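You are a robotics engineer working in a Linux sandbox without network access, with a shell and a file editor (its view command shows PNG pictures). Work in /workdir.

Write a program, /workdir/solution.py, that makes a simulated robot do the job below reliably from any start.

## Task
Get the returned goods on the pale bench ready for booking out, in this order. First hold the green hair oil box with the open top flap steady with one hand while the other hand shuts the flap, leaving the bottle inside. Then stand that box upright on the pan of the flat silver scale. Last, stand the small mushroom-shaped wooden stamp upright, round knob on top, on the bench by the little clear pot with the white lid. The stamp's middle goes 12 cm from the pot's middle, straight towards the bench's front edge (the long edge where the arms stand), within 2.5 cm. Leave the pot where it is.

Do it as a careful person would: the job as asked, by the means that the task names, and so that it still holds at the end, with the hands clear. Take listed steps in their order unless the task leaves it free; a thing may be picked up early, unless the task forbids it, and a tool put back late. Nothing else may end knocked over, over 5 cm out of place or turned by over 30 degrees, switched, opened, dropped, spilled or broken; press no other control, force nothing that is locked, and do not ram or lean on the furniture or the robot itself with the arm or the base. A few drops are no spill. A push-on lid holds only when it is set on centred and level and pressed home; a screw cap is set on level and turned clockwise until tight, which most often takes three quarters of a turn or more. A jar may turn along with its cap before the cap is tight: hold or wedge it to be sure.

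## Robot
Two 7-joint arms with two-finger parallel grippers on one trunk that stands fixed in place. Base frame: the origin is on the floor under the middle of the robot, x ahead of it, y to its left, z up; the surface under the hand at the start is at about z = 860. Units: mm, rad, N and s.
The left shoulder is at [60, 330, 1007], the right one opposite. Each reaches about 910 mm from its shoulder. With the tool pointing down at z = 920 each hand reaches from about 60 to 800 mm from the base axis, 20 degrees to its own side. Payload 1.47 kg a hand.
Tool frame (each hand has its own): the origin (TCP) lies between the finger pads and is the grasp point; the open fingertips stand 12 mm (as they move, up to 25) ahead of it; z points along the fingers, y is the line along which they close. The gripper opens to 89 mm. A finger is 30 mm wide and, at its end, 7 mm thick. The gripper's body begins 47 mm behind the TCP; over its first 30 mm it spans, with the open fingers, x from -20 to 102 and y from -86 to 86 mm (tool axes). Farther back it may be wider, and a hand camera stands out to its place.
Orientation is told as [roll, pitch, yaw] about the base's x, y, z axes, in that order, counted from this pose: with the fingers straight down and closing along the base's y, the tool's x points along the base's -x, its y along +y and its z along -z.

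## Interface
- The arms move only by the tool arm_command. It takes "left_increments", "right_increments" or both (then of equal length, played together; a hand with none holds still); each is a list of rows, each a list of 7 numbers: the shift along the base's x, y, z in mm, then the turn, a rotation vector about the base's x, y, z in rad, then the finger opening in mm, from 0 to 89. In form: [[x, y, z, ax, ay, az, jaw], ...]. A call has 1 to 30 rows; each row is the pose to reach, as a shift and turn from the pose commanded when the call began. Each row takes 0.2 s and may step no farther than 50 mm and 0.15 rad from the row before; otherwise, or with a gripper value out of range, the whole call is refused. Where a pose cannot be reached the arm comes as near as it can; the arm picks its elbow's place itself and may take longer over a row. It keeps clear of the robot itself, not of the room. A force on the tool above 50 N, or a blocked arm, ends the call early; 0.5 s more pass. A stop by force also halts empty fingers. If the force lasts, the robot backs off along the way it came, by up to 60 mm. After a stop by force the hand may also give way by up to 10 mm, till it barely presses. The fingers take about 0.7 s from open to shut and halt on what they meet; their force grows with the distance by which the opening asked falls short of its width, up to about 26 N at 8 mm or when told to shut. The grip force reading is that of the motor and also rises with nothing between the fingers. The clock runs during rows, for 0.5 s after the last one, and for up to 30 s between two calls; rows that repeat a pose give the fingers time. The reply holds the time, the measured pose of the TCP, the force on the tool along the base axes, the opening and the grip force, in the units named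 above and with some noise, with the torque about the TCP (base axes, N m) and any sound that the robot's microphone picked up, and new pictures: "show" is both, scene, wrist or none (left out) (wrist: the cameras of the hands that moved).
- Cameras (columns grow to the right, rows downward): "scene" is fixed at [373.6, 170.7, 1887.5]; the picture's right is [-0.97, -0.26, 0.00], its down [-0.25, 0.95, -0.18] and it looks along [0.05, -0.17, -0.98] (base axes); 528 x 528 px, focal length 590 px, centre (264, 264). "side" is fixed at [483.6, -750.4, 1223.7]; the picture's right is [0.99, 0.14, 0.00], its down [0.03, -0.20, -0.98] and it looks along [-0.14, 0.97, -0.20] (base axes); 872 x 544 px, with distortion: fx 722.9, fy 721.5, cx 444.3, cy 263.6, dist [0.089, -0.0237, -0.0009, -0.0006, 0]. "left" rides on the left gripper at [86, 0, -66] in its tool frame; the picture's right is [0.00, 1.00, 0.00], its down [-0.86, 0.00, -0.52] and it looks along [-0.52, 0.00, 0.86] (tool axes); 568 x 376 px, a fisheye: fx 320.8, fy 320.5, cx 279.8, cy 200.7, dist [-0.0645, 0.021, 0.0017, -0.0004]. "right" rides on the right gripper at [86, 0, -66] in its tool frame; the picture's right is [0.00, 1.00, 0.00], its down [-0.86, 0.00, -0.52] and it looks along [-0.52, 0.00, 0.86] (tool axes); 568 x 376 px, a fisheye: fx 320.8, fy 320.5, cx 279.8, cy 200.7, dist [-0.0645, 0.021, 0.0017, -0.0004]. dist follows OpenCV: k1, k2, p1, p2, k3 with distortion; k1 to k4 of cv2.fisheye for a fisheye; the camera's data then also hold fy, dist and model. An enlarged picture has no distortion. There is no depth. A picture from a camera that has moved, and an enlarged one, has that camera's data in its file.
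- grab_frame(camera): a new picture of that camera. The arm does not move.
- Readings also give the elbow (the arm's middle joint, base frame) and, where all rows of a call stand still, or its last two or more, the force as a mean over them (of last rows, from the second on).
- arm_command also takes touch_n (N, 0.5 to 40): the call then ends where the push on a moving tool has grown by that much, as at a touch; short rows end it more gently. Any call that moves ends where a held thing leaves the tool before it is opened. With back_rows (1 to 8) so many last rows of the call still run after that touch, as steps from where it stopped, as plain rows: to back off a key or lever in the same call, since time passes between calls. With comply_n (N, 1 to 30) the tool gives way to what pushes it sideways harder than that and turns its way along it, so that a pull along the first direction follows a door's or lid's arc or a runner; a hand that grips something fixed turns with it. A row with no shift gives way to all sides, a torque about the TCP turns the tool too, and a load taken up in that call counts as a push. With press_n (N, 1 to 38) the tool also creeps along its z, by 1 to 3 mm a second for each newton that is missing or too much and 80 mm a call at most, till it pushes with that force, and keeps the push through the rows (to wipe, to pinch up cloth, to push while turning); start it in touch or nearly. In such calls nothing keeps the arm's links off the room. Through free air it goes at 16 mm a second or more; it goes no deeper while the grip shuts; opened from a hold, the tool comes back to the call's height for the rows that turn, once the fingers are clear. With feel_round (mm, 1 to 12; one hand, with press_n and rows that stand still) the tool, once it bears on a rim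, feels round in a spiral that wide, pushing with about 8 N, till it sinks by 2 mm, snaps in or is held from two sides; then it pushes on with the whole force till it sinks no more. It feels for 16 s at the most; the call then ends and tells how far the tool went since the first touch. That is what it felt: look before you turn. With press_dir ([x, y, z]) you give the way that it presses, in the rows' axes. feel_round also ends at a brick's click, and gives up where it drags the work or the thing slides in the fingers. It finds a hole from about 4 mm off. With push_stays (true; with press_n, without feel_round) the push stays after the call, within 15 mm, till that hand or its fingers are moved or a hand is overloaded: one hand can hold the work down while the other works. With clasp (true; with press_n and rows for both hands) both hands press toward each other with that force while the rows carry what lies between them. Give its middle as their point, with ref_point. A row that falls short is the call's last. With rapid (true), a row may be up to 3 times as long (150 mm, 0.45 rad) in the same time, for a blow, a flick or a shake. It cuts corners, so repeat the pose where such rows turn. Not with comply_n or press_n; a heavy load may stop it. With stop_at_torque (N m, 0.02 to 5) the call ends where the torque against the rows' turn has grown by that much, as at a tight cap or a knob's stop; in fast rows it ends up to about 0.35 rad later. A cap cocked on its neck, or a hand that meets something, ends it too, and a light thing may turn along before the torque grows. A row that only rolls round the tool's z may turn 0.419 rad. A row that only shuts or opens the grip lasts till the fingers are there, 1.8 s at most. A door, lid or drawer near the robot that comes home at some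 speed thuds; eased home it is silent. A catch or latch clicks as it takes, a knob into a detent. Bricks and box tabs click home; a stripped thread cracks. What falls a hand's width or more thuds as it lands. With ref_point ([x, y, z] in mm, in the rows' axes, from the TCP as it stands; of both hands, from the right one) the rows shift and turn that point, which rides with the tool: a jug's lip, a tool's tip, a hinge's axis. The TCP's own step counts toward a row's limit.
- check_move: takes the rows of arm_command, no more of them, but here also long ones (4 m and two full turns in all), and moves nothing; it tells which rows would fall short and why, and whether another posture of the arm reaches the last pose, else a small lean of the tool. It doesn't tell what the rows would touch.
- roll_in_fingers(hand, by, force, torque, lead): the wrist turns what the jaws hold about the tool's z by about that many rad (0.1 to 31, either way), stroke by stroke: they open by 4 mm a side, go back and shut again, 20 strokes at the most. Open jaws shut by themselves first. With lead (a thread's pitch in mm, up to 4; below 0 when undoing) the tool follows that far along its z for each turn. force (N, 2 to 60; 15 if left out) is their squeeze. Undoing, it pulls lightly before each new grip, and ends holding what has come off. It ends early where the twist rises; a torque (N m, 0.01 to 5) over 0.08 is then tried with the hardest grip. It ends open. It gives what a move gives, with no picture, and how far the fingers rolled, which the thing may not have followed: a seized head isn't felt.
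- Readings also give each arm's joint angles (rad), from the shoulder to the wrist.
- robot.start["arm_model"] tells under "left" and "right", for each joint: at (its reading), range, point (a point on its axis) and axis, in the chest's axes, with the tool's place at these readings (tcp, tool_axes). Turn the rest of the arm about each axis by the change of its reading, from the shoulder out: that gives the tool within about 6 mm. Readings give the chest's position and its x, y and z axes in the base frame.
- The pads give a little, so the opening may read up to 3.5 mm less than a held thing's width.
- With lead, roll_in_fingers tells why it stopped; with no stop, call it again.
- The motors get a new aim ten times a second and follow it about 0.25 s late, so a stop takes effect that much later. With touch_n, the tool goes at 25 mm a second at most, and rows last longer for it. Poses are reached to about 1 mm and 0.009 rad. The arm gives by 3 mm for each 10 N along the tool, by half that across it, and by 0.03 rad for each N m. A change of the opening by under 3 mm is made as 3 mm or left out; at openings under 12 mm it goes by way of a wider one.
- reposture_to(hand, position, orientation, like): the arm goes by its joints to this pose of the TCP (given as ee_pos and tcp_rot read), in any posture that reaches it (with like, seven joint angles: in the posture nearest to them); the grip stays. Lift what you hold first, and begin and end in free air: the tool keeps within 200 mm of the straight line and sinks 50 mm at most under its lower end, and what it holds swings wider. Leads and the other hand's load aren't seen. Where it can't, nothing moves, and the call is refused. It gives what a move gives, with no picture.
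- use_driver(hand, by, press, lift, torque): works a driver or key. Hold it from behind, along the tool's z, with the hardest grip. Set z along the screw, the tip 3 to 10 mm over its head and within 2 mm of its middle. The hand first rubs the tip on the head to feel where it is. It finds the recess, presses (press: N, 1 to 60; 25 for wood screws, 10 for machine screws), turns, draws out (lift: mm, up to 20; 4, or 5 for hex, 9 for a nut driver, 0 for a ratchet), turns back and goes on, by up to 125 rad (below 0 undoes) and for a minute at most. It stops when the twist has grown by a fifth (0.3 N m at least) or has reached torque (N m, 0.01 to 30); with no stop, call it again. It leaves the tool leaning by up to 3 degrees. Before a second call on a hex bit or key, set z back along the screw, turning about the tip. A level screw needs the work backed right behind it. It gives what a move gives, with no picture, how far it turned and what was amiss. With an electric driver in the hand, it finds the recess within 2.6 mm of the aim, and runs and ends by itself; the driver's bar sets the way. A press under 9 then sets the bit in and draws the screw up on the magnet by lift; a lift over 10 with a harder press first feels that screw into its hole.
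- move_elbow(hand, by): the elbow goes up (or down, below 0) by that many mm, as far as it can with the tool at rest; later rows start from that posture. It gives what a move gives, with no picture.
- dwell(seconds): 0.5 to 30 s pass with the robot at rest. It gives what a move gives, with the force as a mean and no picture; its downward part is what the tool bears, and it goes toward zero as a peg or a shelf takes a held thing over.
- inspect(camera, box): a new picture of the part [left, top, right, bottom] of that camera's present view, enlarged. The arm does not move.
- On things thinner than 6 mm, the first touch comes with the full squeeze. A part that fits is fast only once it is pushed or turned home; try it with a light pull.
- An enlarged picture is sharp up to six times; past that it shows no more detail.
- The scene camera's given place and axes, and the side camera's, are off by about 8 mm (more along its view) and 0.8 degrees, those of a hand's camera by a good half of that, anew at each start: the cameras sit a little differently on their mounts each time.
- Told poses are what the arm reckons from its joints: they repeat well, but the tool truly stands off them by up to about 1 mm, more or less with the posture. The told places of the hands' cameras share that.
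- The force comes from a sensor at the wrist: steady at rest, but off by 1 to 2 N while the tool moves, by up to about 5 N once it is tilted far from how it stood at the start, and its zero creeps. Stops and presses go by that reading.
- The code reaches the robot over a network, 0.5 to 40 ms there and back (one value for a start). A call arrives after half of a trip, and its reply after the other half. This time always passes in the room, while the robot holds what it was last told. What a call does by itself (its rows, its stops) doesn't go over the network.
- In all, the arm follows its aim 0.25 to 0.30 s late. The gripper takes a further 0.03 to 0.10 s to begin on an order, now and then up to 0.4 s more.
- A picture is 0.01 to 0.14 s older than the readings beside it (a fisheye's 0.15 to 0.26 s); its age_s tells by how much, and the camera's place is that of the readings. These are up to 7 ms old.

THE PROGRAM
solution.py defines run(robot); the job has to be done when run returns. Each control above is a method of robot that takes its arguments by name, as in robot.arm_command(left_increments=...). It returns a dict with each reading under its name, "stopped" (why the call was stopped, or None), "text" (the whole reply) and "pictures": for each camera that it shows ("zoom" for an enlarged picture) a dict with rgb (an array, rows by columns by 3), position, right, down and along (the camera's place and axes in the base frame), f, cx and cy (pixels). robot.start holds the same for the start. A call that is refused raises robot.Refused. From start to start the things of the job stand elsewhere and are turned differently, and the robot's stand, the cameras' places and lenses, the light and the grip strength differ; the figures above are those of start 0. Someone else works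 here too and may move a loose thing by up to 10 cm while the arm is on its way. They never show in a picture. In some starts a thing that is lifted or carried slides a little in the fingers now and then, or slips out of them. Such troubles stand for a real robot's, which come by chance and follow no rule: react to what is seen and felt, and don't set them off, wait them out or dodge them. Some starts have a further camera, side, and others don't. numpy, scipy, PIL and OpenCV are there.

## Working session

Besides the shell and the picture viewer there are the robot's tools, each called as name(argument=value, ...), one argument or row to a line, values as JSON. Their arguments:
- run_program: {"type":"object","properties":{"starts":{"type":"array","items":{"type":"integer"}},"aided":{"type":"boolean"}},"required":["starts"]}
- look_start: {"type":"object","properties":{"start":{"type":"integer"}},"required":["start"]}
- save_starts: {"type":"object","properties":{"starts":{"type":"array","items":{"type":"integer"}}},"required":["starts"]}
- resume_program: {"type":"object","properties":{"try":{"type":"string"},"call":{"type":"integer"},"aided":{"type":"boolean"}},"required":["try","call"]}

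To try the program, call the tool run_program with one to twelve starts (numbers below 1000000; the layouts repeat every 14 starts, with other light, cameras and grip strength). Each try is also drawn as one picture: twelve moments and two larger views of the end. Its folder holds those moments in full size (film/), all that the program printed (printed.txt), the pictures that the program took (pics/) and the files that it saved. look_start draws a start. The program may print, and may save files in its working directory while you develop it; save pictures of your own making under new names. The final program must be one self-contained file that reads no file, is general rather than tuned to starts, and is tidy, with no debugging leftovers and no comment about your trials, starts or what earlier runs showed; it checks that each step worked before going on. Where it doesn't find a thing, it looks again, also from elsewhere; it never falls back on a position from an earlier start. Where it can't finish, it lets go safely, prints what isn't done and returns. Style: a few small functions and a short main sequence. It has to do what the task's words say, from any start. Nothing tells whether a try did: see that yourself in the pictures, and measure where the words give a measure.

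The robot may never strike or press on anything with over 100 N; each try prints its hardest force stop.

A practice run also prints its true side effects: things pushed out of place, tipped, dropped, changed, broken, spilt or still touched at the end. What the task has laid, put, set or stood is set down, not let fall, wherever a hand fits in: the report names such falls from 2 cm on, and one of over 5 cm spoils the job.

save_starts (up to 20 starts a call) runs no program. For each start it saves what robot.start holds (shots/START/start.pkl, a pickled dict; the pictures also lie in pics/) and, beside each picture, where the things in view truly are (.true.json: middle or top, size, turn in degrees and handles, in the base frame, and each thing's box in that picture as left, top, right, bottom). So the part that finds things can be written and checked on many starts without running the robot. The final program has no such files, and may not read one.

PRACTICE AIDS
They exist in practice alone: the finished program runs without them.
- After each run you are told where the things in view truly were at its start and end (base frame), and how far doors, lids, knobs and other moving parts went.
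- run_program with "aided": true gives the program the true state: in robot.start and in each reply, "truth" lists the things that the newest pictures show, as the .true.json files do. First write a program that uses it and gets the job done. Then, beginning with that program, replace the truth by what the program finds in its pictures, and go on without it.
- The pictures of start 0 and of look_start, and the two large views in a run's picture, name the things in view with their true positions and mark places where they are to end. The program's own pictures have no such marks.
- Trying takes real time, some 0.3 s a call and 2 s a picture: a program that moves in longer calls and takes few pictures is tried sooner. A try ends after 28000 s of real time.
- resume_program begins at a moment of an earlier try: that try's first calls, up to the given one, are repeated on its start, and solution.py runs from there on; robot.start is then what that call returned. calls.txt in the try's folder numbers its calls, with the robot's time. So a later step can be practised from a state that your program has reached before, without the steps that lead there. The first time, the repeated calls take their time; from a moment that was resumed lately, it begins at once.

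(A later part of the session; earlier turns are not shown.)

View /workdir/v/scenes0.png

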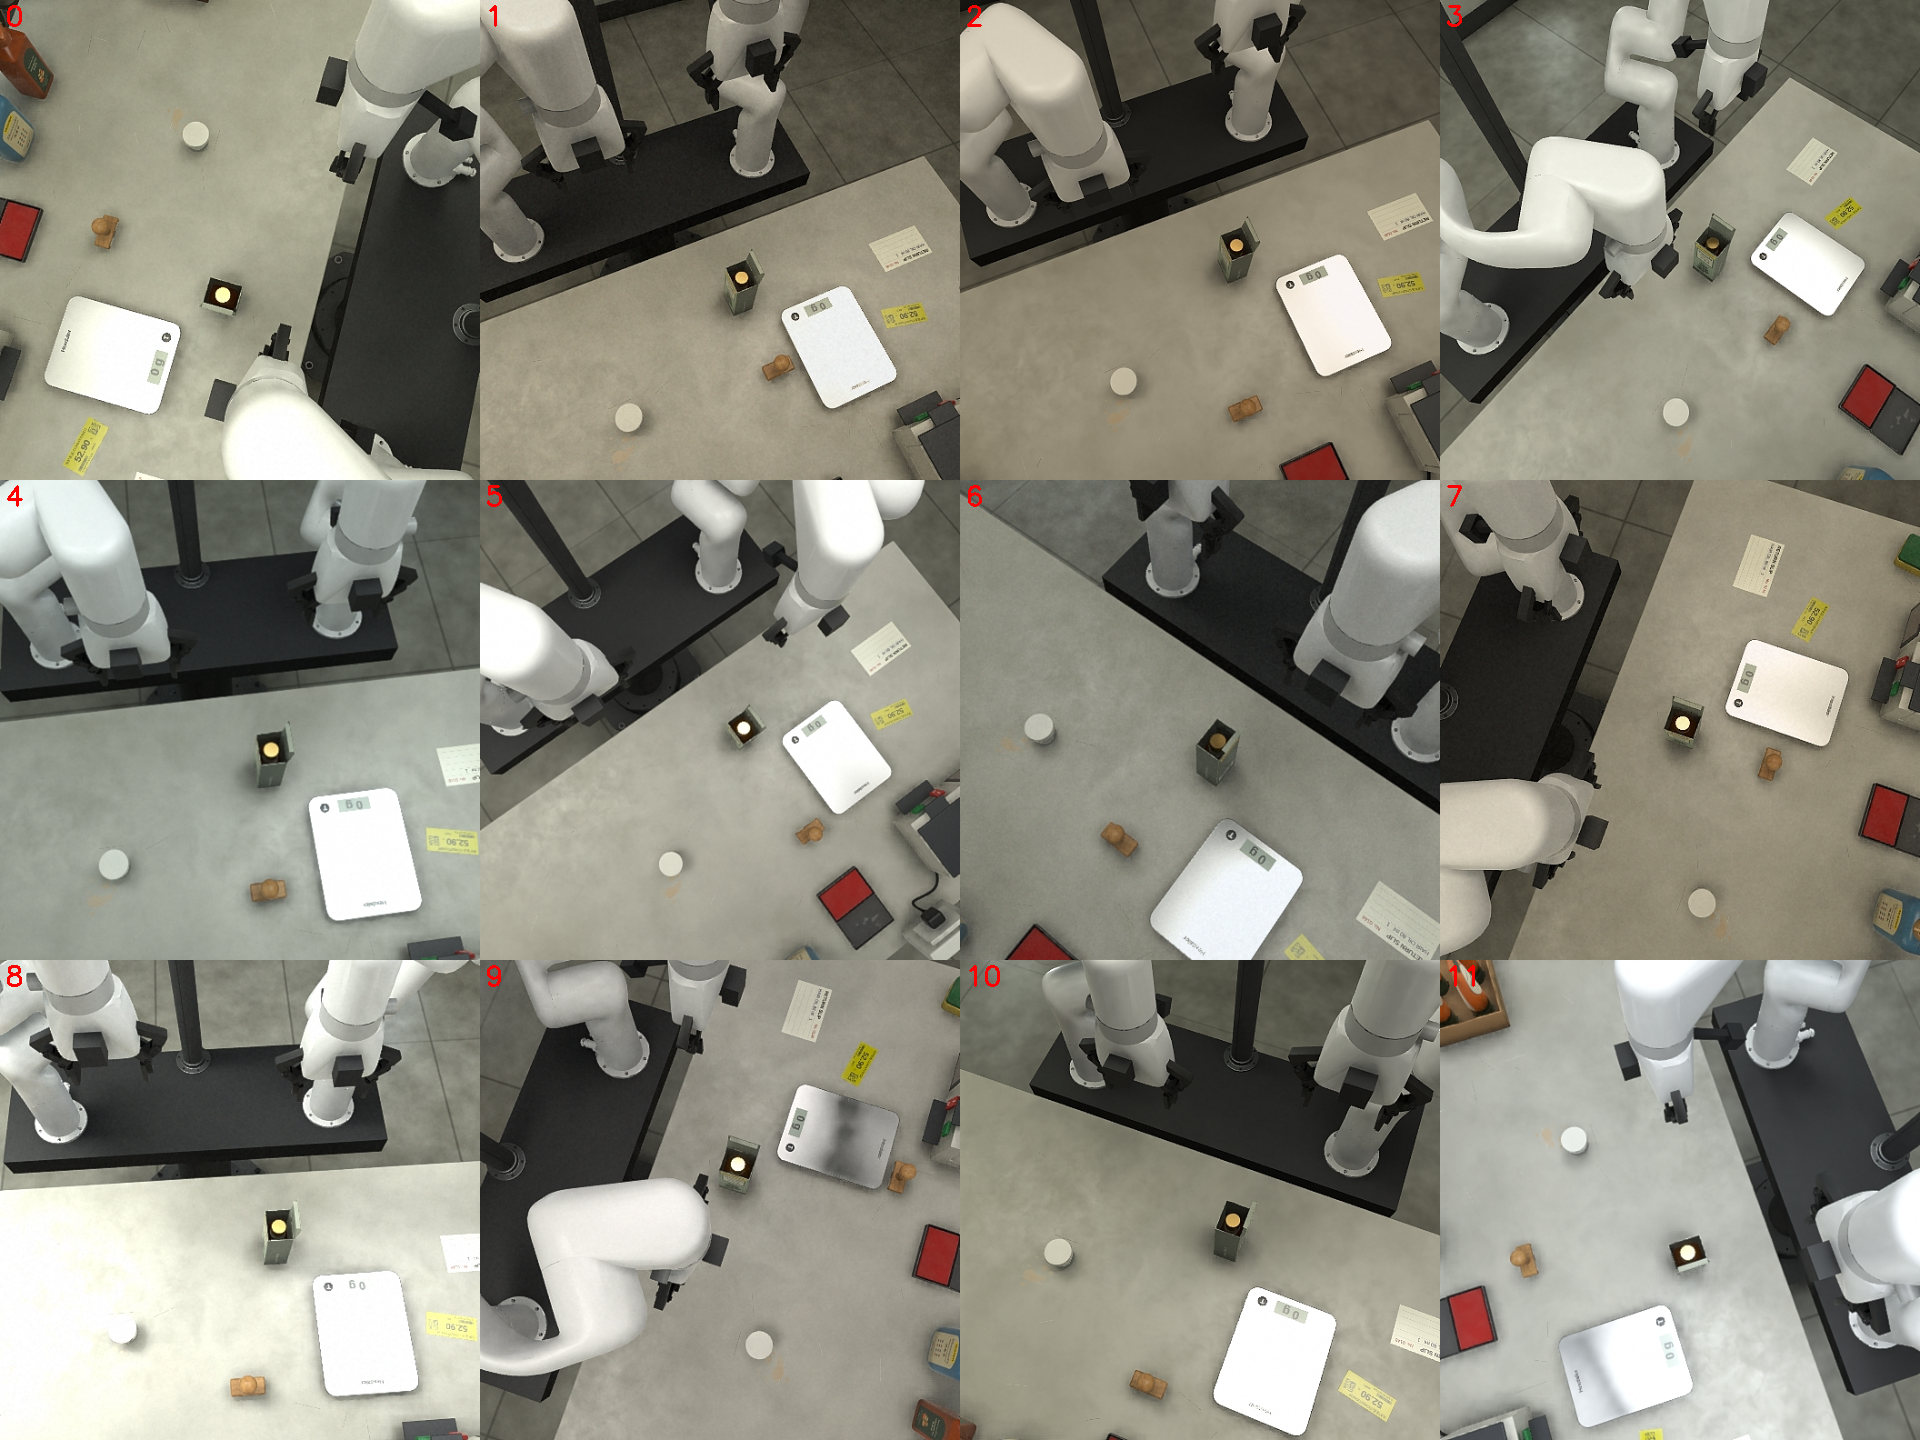

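View /workdir/v/scenes1.png

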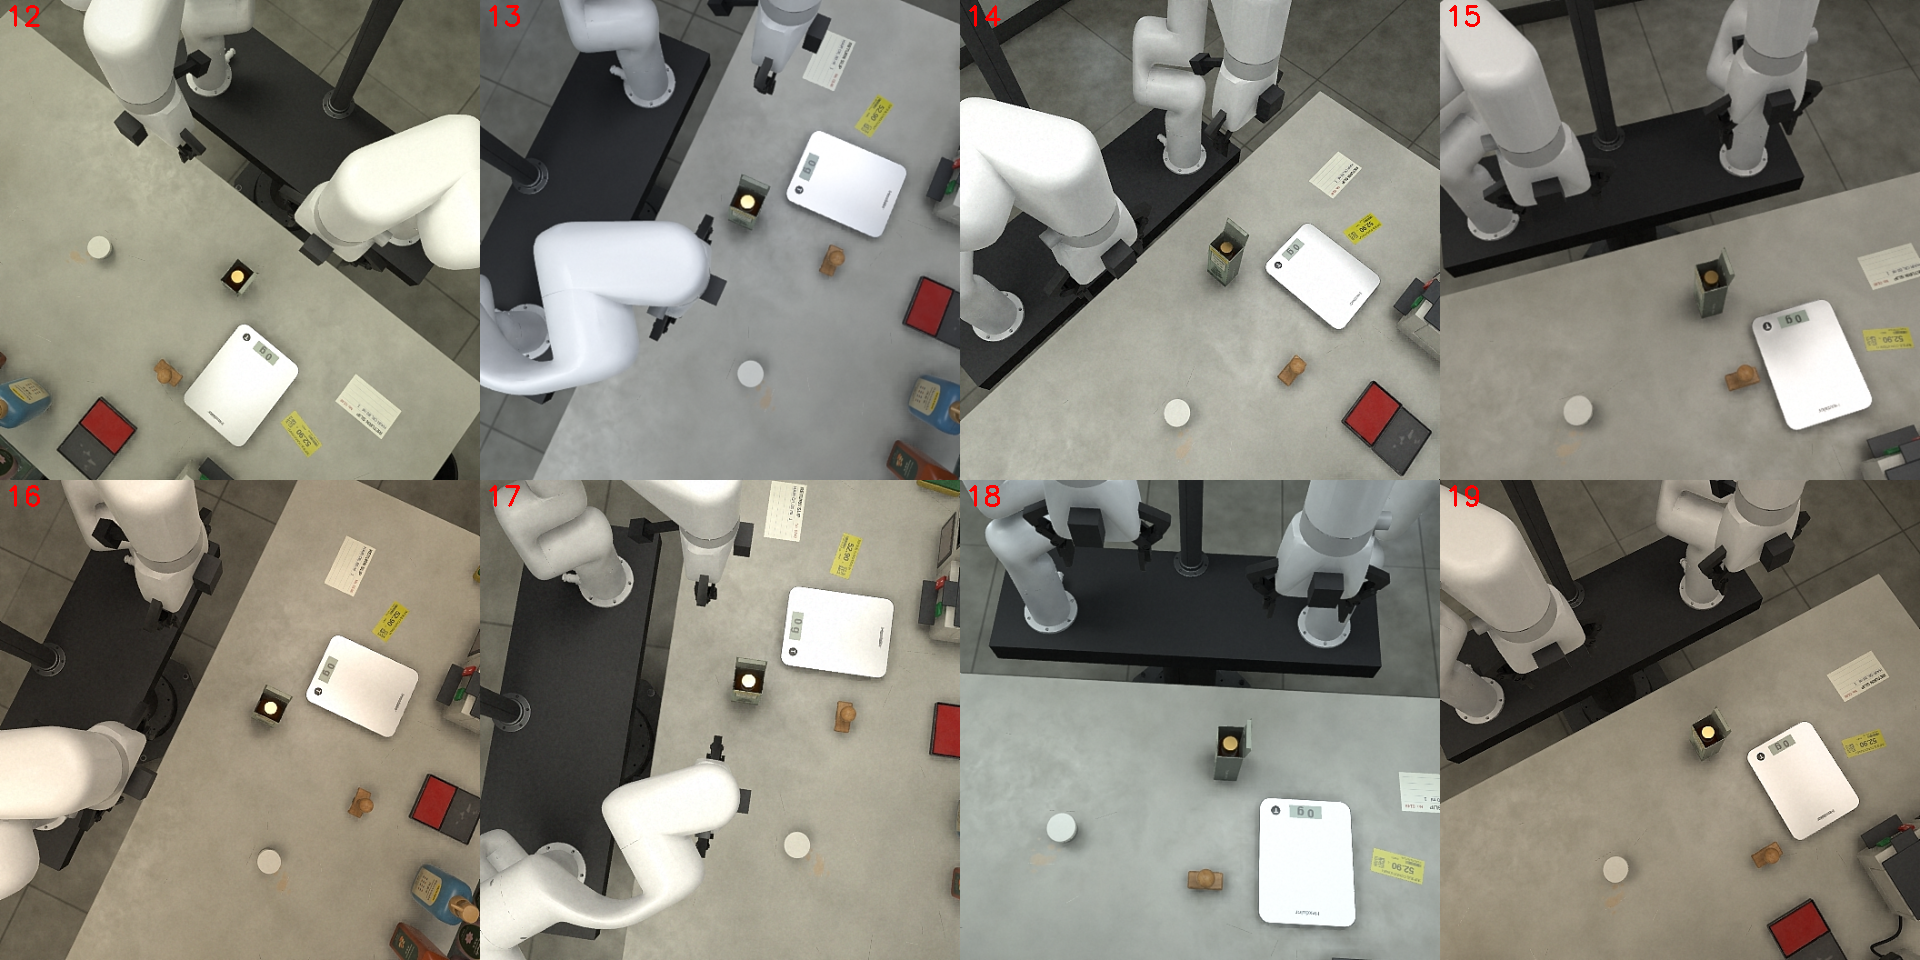

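```bash
cd /workdir; cat > solution.py <<'E'
import numpy as np, pickle
from scipy.spatial.transform import Rotation as Rot
R0=np.diag([-1.,1,-1])
def run(robot):
    s=robot.start
    print(s.keys())
    print([t['name'] for t in s['truth']] if isinstance(s['truth'],list) else s['truth'])
    r=robot.inspect(camera='side',box=[420,230,560,430]); print(r['text']); print({k:v for k,v in r['pictures']['zoom'].items() if k!='rgb'}, r['pictures']['zoom']['rgb'].shape)
    r=robot.inspect(camera='scene',box=[200,280,290,370]); print({k:v for k,v in r['pictures']['zoom'].items() if k!='rgb'}, r['pictures']['zoom']['rgb'].shape)
    r=robot.inspect(camera='right',box=[370,120,500,250]); print({k:v for k,v in r['pictures']['zoom'].items() if k!='rgb'}, r['pictures']['zoom']['rgb'].shape)
    r=robot.inspect(camera='left',box=[130,110,260,240]); print({k:v for k,v in r['pictures']['zoom'].items() if k!='rgb'}, r['pictures']['zoom']['rgb'].shape)
    r=robot.inspect(camera='side',box=[660,360,760,470])
    r=robot.inspect(camera='side',box=[290,0,480,110])
    def chk(hand,p,z,x):
        z=np.array(z,float);z/=np.linalg.norm(z);x=np.array(x,float);x-=z*(x@z);x/=np.linalg.norm(x)
        R=np.c_[x,np.cross(z,x),z]
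        p0=np.array(s[hand+'_ee_pos']);Rc=Rot.from_euler('xyz',s[hand+'_tcp_rot']).as_matrix()@R0
        rv=Rot.from_matrix(R@Rc.T).as_rotvec()
        r=robot.check_move(**{hand+'_increments':[[*(np.array(p)-p0),*rv,89]]})
        print(hand,p,z.round(2),x.round(2),rv.round(2),{k:v for k,v in r.items() if k!='pictures'})
    chk('right',[410,0,940],[0,1,0],[0,0,1])
    chk('right',[410,0,940],[0,1,-0.3],[0,0,1])
    chk('right',[410,0,960],[0,1,-1],[0,0,-1])
    chk('right',[350,100,940],[1,0,0],[0,0,1])
    chk('left',[410,200,940],[0,-1,0],[0,0,1])
    chk('left',[350,100,940],[1,0,0],[0,0,1])
E
```

```text
(no output)
```

run_program(
  starts=[0],
  aided=true,
)

```text
start 0: the program ran to its end; ended at 1 s after 12 calls; force stops 0; side effects: none; picture: runs/002_start0/film.png
truly, at the start (base frame, mm): returned hair oil box middle [410.0, 100.0, 936.0], turned 0.0 degrees; hair oil box flap middle [410.0, 126.0, 1037.0], turned to 100.0 degrees (shut 0.0, open 160.0); check scale pan top [598.0, 250.0, 878.0], turned -90.0 degrees; rubber stamp middle [664.0, 35.0, 899.0], turned -90.0 degrees; bench front strip top [370.0, -50.0, 860.0], turned -90.0 degrees; hair oil flask middle [410.0, 100.0, 933.0], turned 0.0 degrees; check scale tare button middle [494.0, 195.0, 879.0], slid to -0.0 (shut 0.0, open 2.0)
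truly, at the end (base frame, mm): returned hair oil box middle [410.0, 100.0, 936.0], turned 0.0 degrees; hair oil box flap middle [410.0, 126.0, 1037.0], turned to 100.0 degrees (shut 0.0, open 160.0); check scale pan top [598.0, 250.0, 878.0], turned -90.0 degrees; rubber stamp middle [664.0, 35.0, 899.0], turned -90.0 degrees; bench front strip top [370.0, -50.0, 860.0], turned -90.0 degrees; hair oil flask middle [410.0, 100.0, 933.0], turned 0.0 degrees; check scale tare button middle [494.0, 195.0, 879.0], slid to -0.0 (shut 0.0, open 2.0)
truly, parts that move: hair oil box flap turns from 0 (shut) to 160 (open) degrees: 100 at the start, 100 to 100 on the way, 100 at the end; check scale tare button slides from 0 (shut) to 2 (open) mm: -0 at the start, -0 to -0 on the way, -0 at the end
w': 0.0, 'tilt': 0, 'foot_top_z': [860.0, 1012.0]}, {'name': 'hair oil box flap', 'centre': [410.0, 126.0, 1037.0], 'handles': [[410.0, 130.0, 1055.0]], 'moves': 'turns', 'axis': [-1.0, 0.0, 0.0], 'pivot': [410.0, 122.0, 1013.0], 'now': 100.0, 'shut_open': [0.0, 160.0]}, {'name': 'check scale pan', 'top': [598.0, 250.0, 878.0], 'size': [146.0, 140.0], 'yaw': -90.0}, {'name': 'rubber stamp', 'centre': [664.0, 35.0, 899.0], 'size': [62.0, 32.0, 78.0], 'yaw': -90.0, 'tilt': 0, 'foot_top_z': [860.0, 938.0], 'handles': [[664.0, 35.0, 921.0]]}, {'name': 'bench front strip', 'top': [370.0, -50.0, 860.0], 'size': [1460.0, 240.0], 'yaw': -90.0}, {'name': 'hair oil flask', 'centre': [410.0, 100.0, 933.0], 'size': [49.0, 38.0, 141.0], 'yaw': 0.0, 'tilt': 0, 'foot_top_z': [863.0, 1004.0]}, {'name': 'check scale tare button', 'centre': [494.0, 195.0, 879.0], 'handles': [[494.0, 195.0, 881.0]], 'moves': 'slides', 'axis': [0.0, 0.0, -1.0], 'now': -0.0, 'shut_open': [0.0, 2.0]}]}
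left [350, 100, 940] [1. 0. 0.] [0. 0. 1.] [ 2.22 -0.   -2.22] {'stopped': None, 'text': 'left hand would fall short: row 1 (row 1: joint 7 at its end (1 is at the shoulder); short by 102.0 mm and 0.942 rad; another posture of the arm reaches the last pose)', 'left hand would fall short': 'row 1 (row 1: joint 7 at its end (1 is at the shoulder); short by 102.0 mm and 0.942 rad; another posture of the arm reaches the last pose)', 'truth': [{'name': 'returned hair oil box', 'centre': [410.0, 100.0, 936.0], 'size': [56.0, 45.0, 152.0], 'yaw': 0.0, 'tilt': 0, 'foot_top_z': [860.0, 1012.0]}, {'name': 'hair oil box flap', 'centre': [410.0, 126.0, 1037.0], 'handles': [[410.0, 130.0, 1055.0]], 'moves': 'turns', 'axis': [-1.0, 0.0, 0.0], 'pivot': [410.0, 122.0, 1013.0], 'now': 100.0, 'shut_open': [0.0, 160.0]}, {'name': 'check scale pan', 'top': [598.0, 250.0, 878.0], 'size': [146.0, 140.0], 'yaw': -90.0}, {'name': 'rubber stamp', 'centre': [664.0, 35.0, 899.0], 'size': [62.0, 32.0, 78.0], 'yaw': -90.0, 'tilt': 0, 'foot_top_z': [860.0, 938.0], 'handles': [[664.0, 35.0, 921.0]]}, {'name': 'bench front strip', 'top': [370.0, -50.0, 860.0], 'size': [1460.0, 240.0], 'yaw': -90.0}, {'name': 'hair oil flask', 'centre': [410.0, 100.0, 933.0], 'size': [49.0, 38.0, 141.0], 'yaw': 0.0, 'tilt': 0, 'foot_top_z': [863.0, 1004.0]}, {'name': 'check scale tare button', 'centre': [494.0, 195.0, 879.0], 'handles': [[494.0, 195.0, 881.0]], 'moves': 'slides', 'axis': [0.0, 0.0, -1.0], 'now': -0.0, 'shut_open': [0.0, 2.0]}]}
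```

```bash
cd /workdir; ls -R runs; cut -c1-420 runs/002_start0/printed.txt; cat runs/002_start0/calls.txt | cut -c1-200
```

```text
runs:
002_start0

runs/002_start0:
calls.txt
film
film.png
pics
printed.txt
solution.py

runs/002_start0/film:
00_0s.png
01_0s.png
02_0s.png
03_0s.png
04_0s.png
05_0s.png
06_1s.png
07_1s.png
08_1s.png
09_1s.png
10_1s.png
11_1s.png

runs/002_start0/pics:
000_left.json
000_left.png
000_right.json
000_right.png
000_scene.json
000_scene.png
000_side.json
000_side.png
001_zoom.json
001_zoom.png
002_zoom.json
002_zoom.png
003_zoom.json
003_zoom.png
004_zoom.json
004_zoom.png
005_zoom.json
005_zoom.png
006_zoom.json
006_zoom.png
dict_keys(['stopped', 'text', 'clock', 'left_ee_pos', 'left_tcp_rot', 'left_force', 'left_ft_torque', 'left_width', 'left_grasp_force', 'left_joint angles', 'left_elbow', 'right_ee_pos', 'right_tcp_rot', 'right_force', 'right_ft_torque', 'right_width', 'right_grasp_force', 'right_joint angles', 'right_elbow', 'chest position', 'chest axes', 'truth', 'pictures', 'arm_model'])
['returned hair oil box', 'hair oil box flap', 'check scale pan', 'rubber stamp', 'bench front strip', 'hair oil flask', 'check scale tare button']
2.73 times; it has an f, cx and cy of its own
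{'position': array([ 483.6, -750.4, 1223.7]), 'right': array([0.9899, 0.1416, 0.    ]), 'down': array([ 0.0279, -0.1951, -0.9804]), 'along': array([-0.1388,  0.9705, -0.1971]), 'f': 1972.6, 'cx': 311.5, 'cy': 91.7, 'age_s': 0.039} (545, 872, 3)
{'position': array([ 373.6,  170.7, 1887.5]), 'right': array([-0.9663, -0.2573,  0.    ]), 'down': array([-0.2531,  0.9508, -0.1784]), 'along': array([ 0.0459, -0.1724, -0.984 ]), 'f': 3461.0, 'cx': 375.5, 'cy': -93.9, 'age_s': 0.034} (528, 528, 3)
{'position': array([ 215.2, -108.9, 1349.3]), 'right': array([1.1e-03, 1.0e+00, 7.0e-04]), 'down': array([ 0.8554, -0.0013,  0.5179]), 'along': array([ 5.179e-01,  1.000e-04, -8.554e-01]), 'f': 962.4, 'cx': -279.7, 'cy': 346.3, 'age_s': 0.232} (568, 568, 3)
{'position': array([ 238.2,  219.3, 1321.7]), 'right': array([ 9.e-04,  1.e+00, -3.e-04]), 'down': array([ 8.556e-01, -7.000e-04,  5.178e-01]), 'along': array([ 5.178e-01, -7.000e-04, -8.556e-01]), 'f': 1210.8, 'cx': 643.0, 'cy': 396.9, 'age_s': 0.219} (568, 568, 3)
right [410, 0, 940] [0. 1. 0.] [0. 0. 1.] [ 1.21  1.21 -1.21] {'stopped': None, 'text': 'every row is in reach', 'every row is in reach': '', 'truth': [{'name': 'returned hair oil box', 'centre': [410.0, 100.0, 936.0], 'size': [56.0, 45.0, 152.0], 'yaw': 0.0, 'tilt': 0, 'foot_top_z': [860.0, 1012.0]}, {'name': 'hair oil box flap', 'centre': [410.0, 126.0, 1037.0], 'handles': [[410.0, 130.0, 1055.0]], 'moves': 'turns'
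right [410, 0, 940] [ 0.    0.96 -0.29] [0.   0.29 0.96] [ 0.99  0.99 -1.33] {'stopped': None, 'text': 'every row is in reach', 'every row is in reach': '', 'truth': [{'name': 'returned hair oil box', 'centre': [410.0, 100.0, 936.0], 'size': [56.0, 45.0, 152.0], 'yaw': 0.0, 'tilt': 0, 'foot_top_z': [860.0, 1012.0]}, {'name': 'hair oil box flap', 'centre': [410.0, 126.0, 1037.0], 'handles': [[410.0, 130.0, 1055.0]], '
right [410, 0, 960] [ 0.    0.71 -0.71] [ 0.   -0.71 -0.71] [ 0.61 -0.61  1.48] {'stopped': None, 'text': 'right hand would fall short: row 1 (row 1: joint 2, 7 at its end (1 is at the shoulder); short by 30.0 mm and 0.14 rad; another posture of the arm reaches the last pose)', 'right hand would fall short': 'row 1 (row 1: joint 2, 7 at its end (1 is at the shoulder); short by 30.0 mm and 0.14 rad; another posture of
right [350, 100, 940] [1. 0. 0.] [0. 0. 1.] [ 2.22  0.   -2.22] {'stopped': None, 'text': 'every row is in reach', 'every row is in reach': '', 'truth': [{'name': 'returned hair oil box', 'centre': [410.0, 100.0, 936.0], 'size': [56.0, 45.0, 152.0], 'yaw': 0.0, 'tilt': 0, 'foot_top_z': [860.0, 1012.0]}, {'name': 'hair oil box flap', 'centre': [410.0, 126.0, 1037.0], 'handles': [[410.0, 130.0, 1055.0]], 'moves': 'turn
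left [410, 200, 940] [ 0. -1.  0.] [0. 0. 1.] [-1.21  1.21  1.21] {'stopped': None, 'text': 'every row is in reach', 'every row is in reach': '', 'truth': [{'name': 'returned hair oil box', 'centre': [410.0, 100.0, 936.0], 'size': [56.0, 45.0, 152.0], 'yaw': 0.0, 'tilt': 0, 'foot_top_z': [860.0, 1012.0]}, {'name': 'hair oil box flap', 'centre': [410.0, 126.0, 1037.0], 'handles': [[410.0, 130.0, 1055.0]], 'moves': 'tu
left [350, 100, 940] [1. 0. 0.] [0. 0. 1.] [ 2.22 -0.   -2.22] {'stopped': None, 'text': 'left hand would fall short: row 1 (row 1: joint 7 at its end (1 is at the shoulder); short by 102.0 mm and 0.942 rad; another posture of the arm reaches the last pose)', 'left hand would fall short': 'row 1 (row 1: joint 7 at its end (1 is at the shoulder); short by 102.0 mm and 0.942 rad; another posture of the arm reaches the 
1 0.1 s inspect
2 0.1 s inspect
3 0.2 s inspect
4 0.2 s inspect
5 0.3 s inspect
6 0.3 s inspect
7 0.4 s check_move
8 0.4 s check_move
9 0.5 s check_move
10 0.5 s check_move
11 0.5 s check_move
12 0.6 s check_move
```

```bash
cd /workdir; cat > mont.py <<'E'
import sys,cv2,numpy as np
def montage(ims,cols,h=None,labels=None):
    if h: ims=[cv2.resize(i,(int(i.shape[1]*h/i.shape[0]),h),interpolation=cv2.INTER_AREA if i.shape[0]>h else cv2.INTER_CUBIC) for i in ims]
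    ims=[i.copy() for i in ims]
    if labels:
        for i,l in zip(ims,labels): cv2.putText(i,str(l),(4,16),0,0.55,(0,0,255),2)
    rows=[]
    for j in range(0,len(ims),cols):
        r=ims[j:j+cols];H=max(i.shape[0] for i in r)
        rows.append(np.hstack([np.pad(i,((0,H-i.shape[0]),(0,2),(0,0))) for i in r]))
    W=max(r.shape[1] for r in rows)
    return np.vstack([np.pad(r,((0,2),(0,W-r.shape[1]),(0,0))) for r in rows])
if __name__=='__main__':
    out,cols,h=sys.argv[1],int(sys.argv[2]),int(sys.argv[3])
    fs=sys.argv[4:]
    cv2.imwrite(out,montage([cv2.imread(f) for f in fs],cols,h,[f.split('/')[-1][:-4] for f in fs]))
E
python3 mont.py v/a.png 3 480 runs/002_start0/pics/00[1-6]_zoom.png
```

```text
(no output)
```

View /workdir/v/a.png

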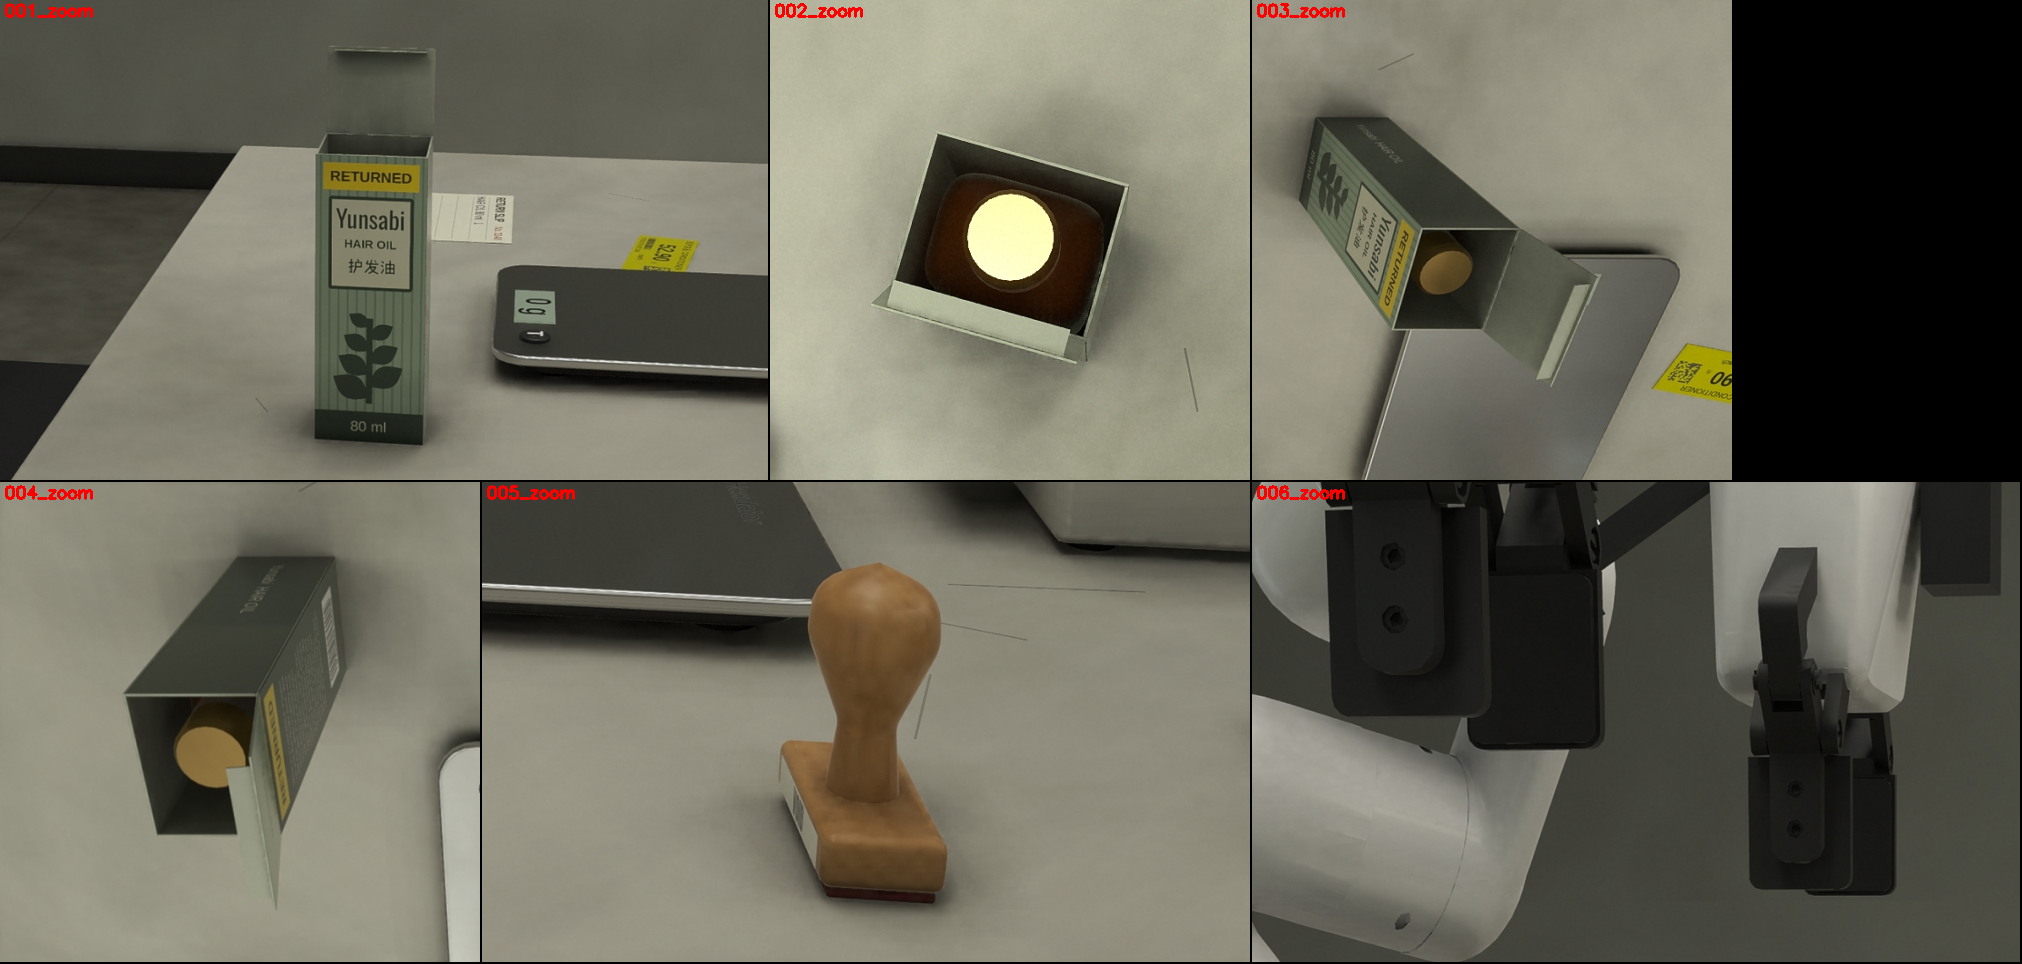

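```bash
cd /workdir; cat > solution.py <<'E'
import numpy as np
from scipy.spatial.transform import Rotation as Rot
DOWN=Rot.from_matrix(np.diag([-1.,1,-1]))
UP=np.array([0,0,1.])
def attitude(heading,lean):
    """camera side towards heading; fingers lean towards heading by lean"""
    return Rot.from_euler('z',heading-np.pi)*Rot.from_euler('y',lean)*DOWN
class Arms:
    def __init__(s,robot):
        s.robot=robot; s.now=robot.start
        s.aim={h:s.pose(h) for h in('left','right')}; s.jaw={h:89. for h in s.aim}
    def pose(s,h): return np.array(s.now[h+'_ee_pos']),Rot.from_euler('xyz',s.now[h+'_tcp_rot'])*DOWN
    def move(s,h,pts,R=None,jaw=None,step=40,**kw):
        p,Q=s.aim[h]; R=Q if R is None else R
        if jaw is not None: s.jaw[h]=jaw
        pts=np.atleast_2d(np.array(pts,float)); rows=[]
        for t in pts:
            rv=(R*Q.inv()).as_rotvec()
            n=max(1,int(np.ceil(max(np.linalg.norm(t-p)/step,np.linalg.norm(rv)/0.14))))
            rows+=[(p+(t-p)*k/n,Rot.from_rotvec(rv*k/n)*Q) for k in range(1,n+1)]
            p,Q=t,R
        for i in range(0,len(rows),30):
            p0,Q0=s.aim[h]
            inc=[[*(p-p0),*(Q*Q0.inv()).as_rotvec(),s.jaw[h]] for p,Q in rows[i:i+30]]
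            s.now=s.robot.arm_command(**{h+'_increments':[[float(v) for v in r] for r in inc]},**kw)
            s.aim[h]=rows[i:i+30][-1]
            n=s.now
            print(h,n['clock'],'aim',s.aim[h][0].round(1),'at',n[h+'_ee_pos'],'F',n[h+'_force'],'T',n[h+'_ft_torque'],'w',n[h+'_width'],n[h+'_grasp_force'],'q',n[h+'_joint angles'],n['stopped'],{k:v for k,v in n.items() if k not in s.robot.start})
            if n['stopped']:
                print(n['text']); s.aim[h]=s.pose(h); break
        return s.now
def run(robot):
    A=Arms(robot)
    def T(r): return {t['name']:t for t in r['truth']}
    t=T(robot.start); b=np.array(t['returned hair oil box']['centre']); b[2]=0
    pan=np.array(t['check scale pan']['top']); st=np.array(t['rubber stamp']['handles'][0])
    H=attitude(np.pi/2,np.radians(75))
    A.move('right',b+[0,-130,1100],H)
    A.move('right',b+[0,-100,950],show='both')
    A.move('right',b+[0,-8,925],step=20,show='both')
    A.move('right',b+[0,-8,925],jaw=40)
    A.move('left',b+[0,60,1130],jaw=0,show='both')
    A.move('left',b+[0,55,1060],step=20,show='both')
    print(T(A.now)['hair oil box flap'])
    hinge=b+[0,22.5,1013]
    TIP=22
    for angs in ([100,85,70],[60,50,40],[30,20]):
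        pts=[]
        for a in np.radians(angs):
            pts.append(hinge+[0,-33*np.cos(a)+8,33*np.sin(a)+TIP])
        A.move('left',pts,step=8,show='both')
        print(T(A.now).get('hair oil box flap'))
    A.move('left',hinge+[0,-33,TIP+12],step=8)
    for z in (9,6,3,0,-3,-6):
        A.move('left',[hinge+[0,-33,TIP+z]]*3,step=8)
        r=robot.inspect(camera='side',box=[400,180,600,350])
        print(T(r).get('hair oil box flap'))
    A.move('left',b+[0,0,1130],jaw=89,show='both')
    print(T(A.now).get('hair oil box flap'))
    A.move('right',b+[0,-8,925],jaw=89)
    A.move('right',[b+[0,-100,950],b+[0,-200,1150]],show='both')
    A.move('left',b+[0,0,990],step=20,show='wrist')
    A.move('left',b+[0,0,990],jaw=30)
    A.move('left',[b+[0,0,1020]]*4,step=10,show='both')
    A.move('left',pan+[0,0,142],step=20,show='both')
    A.move('left',pan+[0,0,120],step=3,touch_n=4)
    A.move('left',A.aim['left'][0],jaw=89)
    A.move('left',pan+[0,0,300],show='both')
    print(T(A.now))
E
```

```text
(no output)
```

run_program(
  starts=[0],
  aided=true,
)

```text
start 0: the program ran to its end; ended at 41 s after 32 calls; force stops 0; side effects: none; picture: runs/003_start0/film.png
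truly, at the start (base frame, mm): returned hair oil box middle [410.0, 100.0, 936.0], turned 0.0 degrees; hair oil box flap middle [410.0, 126.0, 1037.0], turned to 100.0 degrees (shut 0.0, open 160.0); check scale pan top [598.0, 250.0, 878.0], turned -90.0 degrees; rubber stamp middle [664.0, 35.0, 899.0], turned -90.0 degrees; bench front strip top [370.0, -50.0, 860.0], turned -90.0 degrees; hair oil flask middle [410.0, 100.0, 933.0], turned 0.0 degrees; check scale tare button middle [494.0, 195.0, 879.0], slid to -0.0 (shut 0.0, open 2.0)
truly, at the end (base frame, mm): returned hair oil box middle [597.0, 250.0, 954.0], turned 0.0 degrees; hair oil box flap middle [597.0, 249.0, 1030.0], turned to -0.0 degrees (shut 0.0, open 160.0); check scale pan top [598.0, 250.0, 878.0], turned -90.0 degrees; rubber stamp middle [664.0, 35.0, 899.0], turned -90.0 degrees; bench front strip top [370.0, -50.0, 860.0], turned -90.0 degrees; sample pot lid middle [550.0, -190.0, 897.0], turned -90.0 degrees; green print key middle [765.0, 308.0, 933.0], slid to -0.0 (shut 0.0, open 4.0); check scale middle [580.0, 250.0, 869.0], turned -90.0 degrees; ticket station power switch middle [764.0, 363.0, 932.0], turned to 8.0 degrees (shut -8.0, open 8.0); check scale tare button middle [494.0, 195.0, 879.0], slid to -0.0 (shut 0.0, open 2.0); sample pot middle [550.0, -190.0, 880.0], turned -90.0 degrees; ticket roll lid middle [839.0, 331.0, 970.0], turned to -0.0 degrees (shut 0.0, open 105.0); old yellow offer ticket middle [580.0, 420.0, 860.0], turned -102.0 degrees; price ticket station middle [822.0, 391.0, 955.0], turned -90.0 degrees; price ticket station plug middle [958.0, 190.0, 945.0], turned -90.0 degrees; return slip card middle [440.0, 500.0, 860.0], turned -90.0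 degrees
truly, parts that move: hair oil box flap turns from 0 (shut) to 160 (open) degrees: 100 at the start, -0 to 100 on the way, -0 at the end; check scale tare button slides from 0 (shut) to 2 (open) mm: -0 at the start, -0 to -0 on the way, -0 at the end; green print key slides from 0 (shut) to 4 (open) mm: -0 at the start, -0 to -0 on the way, -0 at the end; ticket station power switch turns from -8 (shut) to 8 (open) degrees: 8 at the start, 8 to 8 on the way, 8 at the end; ticket roll lid turns from 0 (shut) to 105 (open) degrees: -0 at the start, -0 to -0 on the way, -0 at the end
n': {'name': 'check scale pan', 'top': [598.0, 250.0, 878.0], 'size': [146.0, 140.0], 'yaw': -90.0}, 'rubber stamp': {'name': 'rubber stamp', 'centre': [664.0, 35.0, 899.0], 'size': [62.0, 32.0, 78.0], 'yaw': -90.0, 'tilt': 0, 'foot_top_z': [860.0, 938.0], 'handles': [[664.0, 35.0, 921.0]]}, 'bench front strip': {'name': 'bench front strip', 'top': [370.0, -50.0, 860.0], 'size': [1460.0, 240.0], 'yaw': -90.0}, 'sample pot lid': {'name': 'sample pot lid', 'centre': [550.0, -190.0, 897.0], 'size': [51.0, 51.0, 12.0], 'yaw': -90.0, 'tilt': 0, 'foot_top_z': [891.0, 903.0]}, 'green print key': {'name': 'green print key', 'centre': [765.0, 308.0, 933.0], 'handles': [[761.0, 308.0, 933.0]], 'moves': 'slides', 'axis': [1.0, 0.0, 0.0], 'now': -0.0, 'shut_open': [0.0, 4.0]}, 'check scale': {'name': 'check scale', 'centre': [580.0, 250.0, 869.0], 'size': [170.0, 220.0, 18.0], 'yaw': -90.0, 'tilt': 0, 'foot_top_z': [860.0, 878.0]}, 'ticket station power switch': {'name': 'ticket station power switch', 'centre': [764.0, 363.0, 932.0], 'handles': [[762.0, 363.0, 943.0]], 'moves': 'turns', 'axis': [0.0, 1.0, 0.0], 'pivot': [765.0, 363.0, 932.0], 'now': 8.0, 'shut_open': [-8.0, 8.0]}, 'check scale tare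 button': {'name': 'check scale tare button', 'centre': [494.0, 195.0, 879.0], 'handles': [[494.0, 195.0, 881.0]], 'moves': 'slides', 'axis': [0.0, 0.0, -1.0], 'now': -0.0, 'shut_open': [0.0, 2.0]}, 'sample pot': {'name': 'sample pot', 'centre': [550.0, -190.0, 880.0], 'size': [45.0, 45.0, 40.0], 'yaw': -90.0, 'tilt': 0, 'foot_top_z': [860.0, 900.0]}, 'ticket roll lid': {'name': 'ticket roll lid', 'centre': [839.0, 331.0, 970.0], 'handles': [[763.0, 330.0, 970.0]], 'moves': 'turns', 'axis': [0.0, 1.0, 0.0], 'pivot': [903.0, 390.0, 970.0], 'now': -0.0, 'shut_open': [0.0, 105.0]}, 'old yellow offer ticket': {'name': 'old yellow offer ticket', 'centre': [580.0, 420.0, 860.0], 'size': [94.0, 42.0, 1.0], 'yaw': -102.0, 'tilt': 0, 'foot_top_z': [860.0, 861.0]}, 'price ticket station': {'name': 'price ticket station', 'centre': [822.0, 391.0, 955.0], 'size': [252.0, 167.0, 190.0], 'yaw': -90.0, 'tilt': 0, 'foot_top_z': [860.0, 1050.0]}, 'price ticket station plug': {'name': 'price ticket station plug', 'centre': [958.0, 190.0, 945.0], 'size': [36.0, 40.0, 43.0], 'yaw': -90.0, 'tilt': 90, 'foot_top_z': [925.0, 965.0]}, 'return slip card': {'name': 'return slip card', 'centre': [440.0, 500.0, 860.0], 'size': [127.0, 76.0, 1.0], 'yaw': -90.0, 'tilt': 0, 'foot_top_z': [860.0, 861.0]}}
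```

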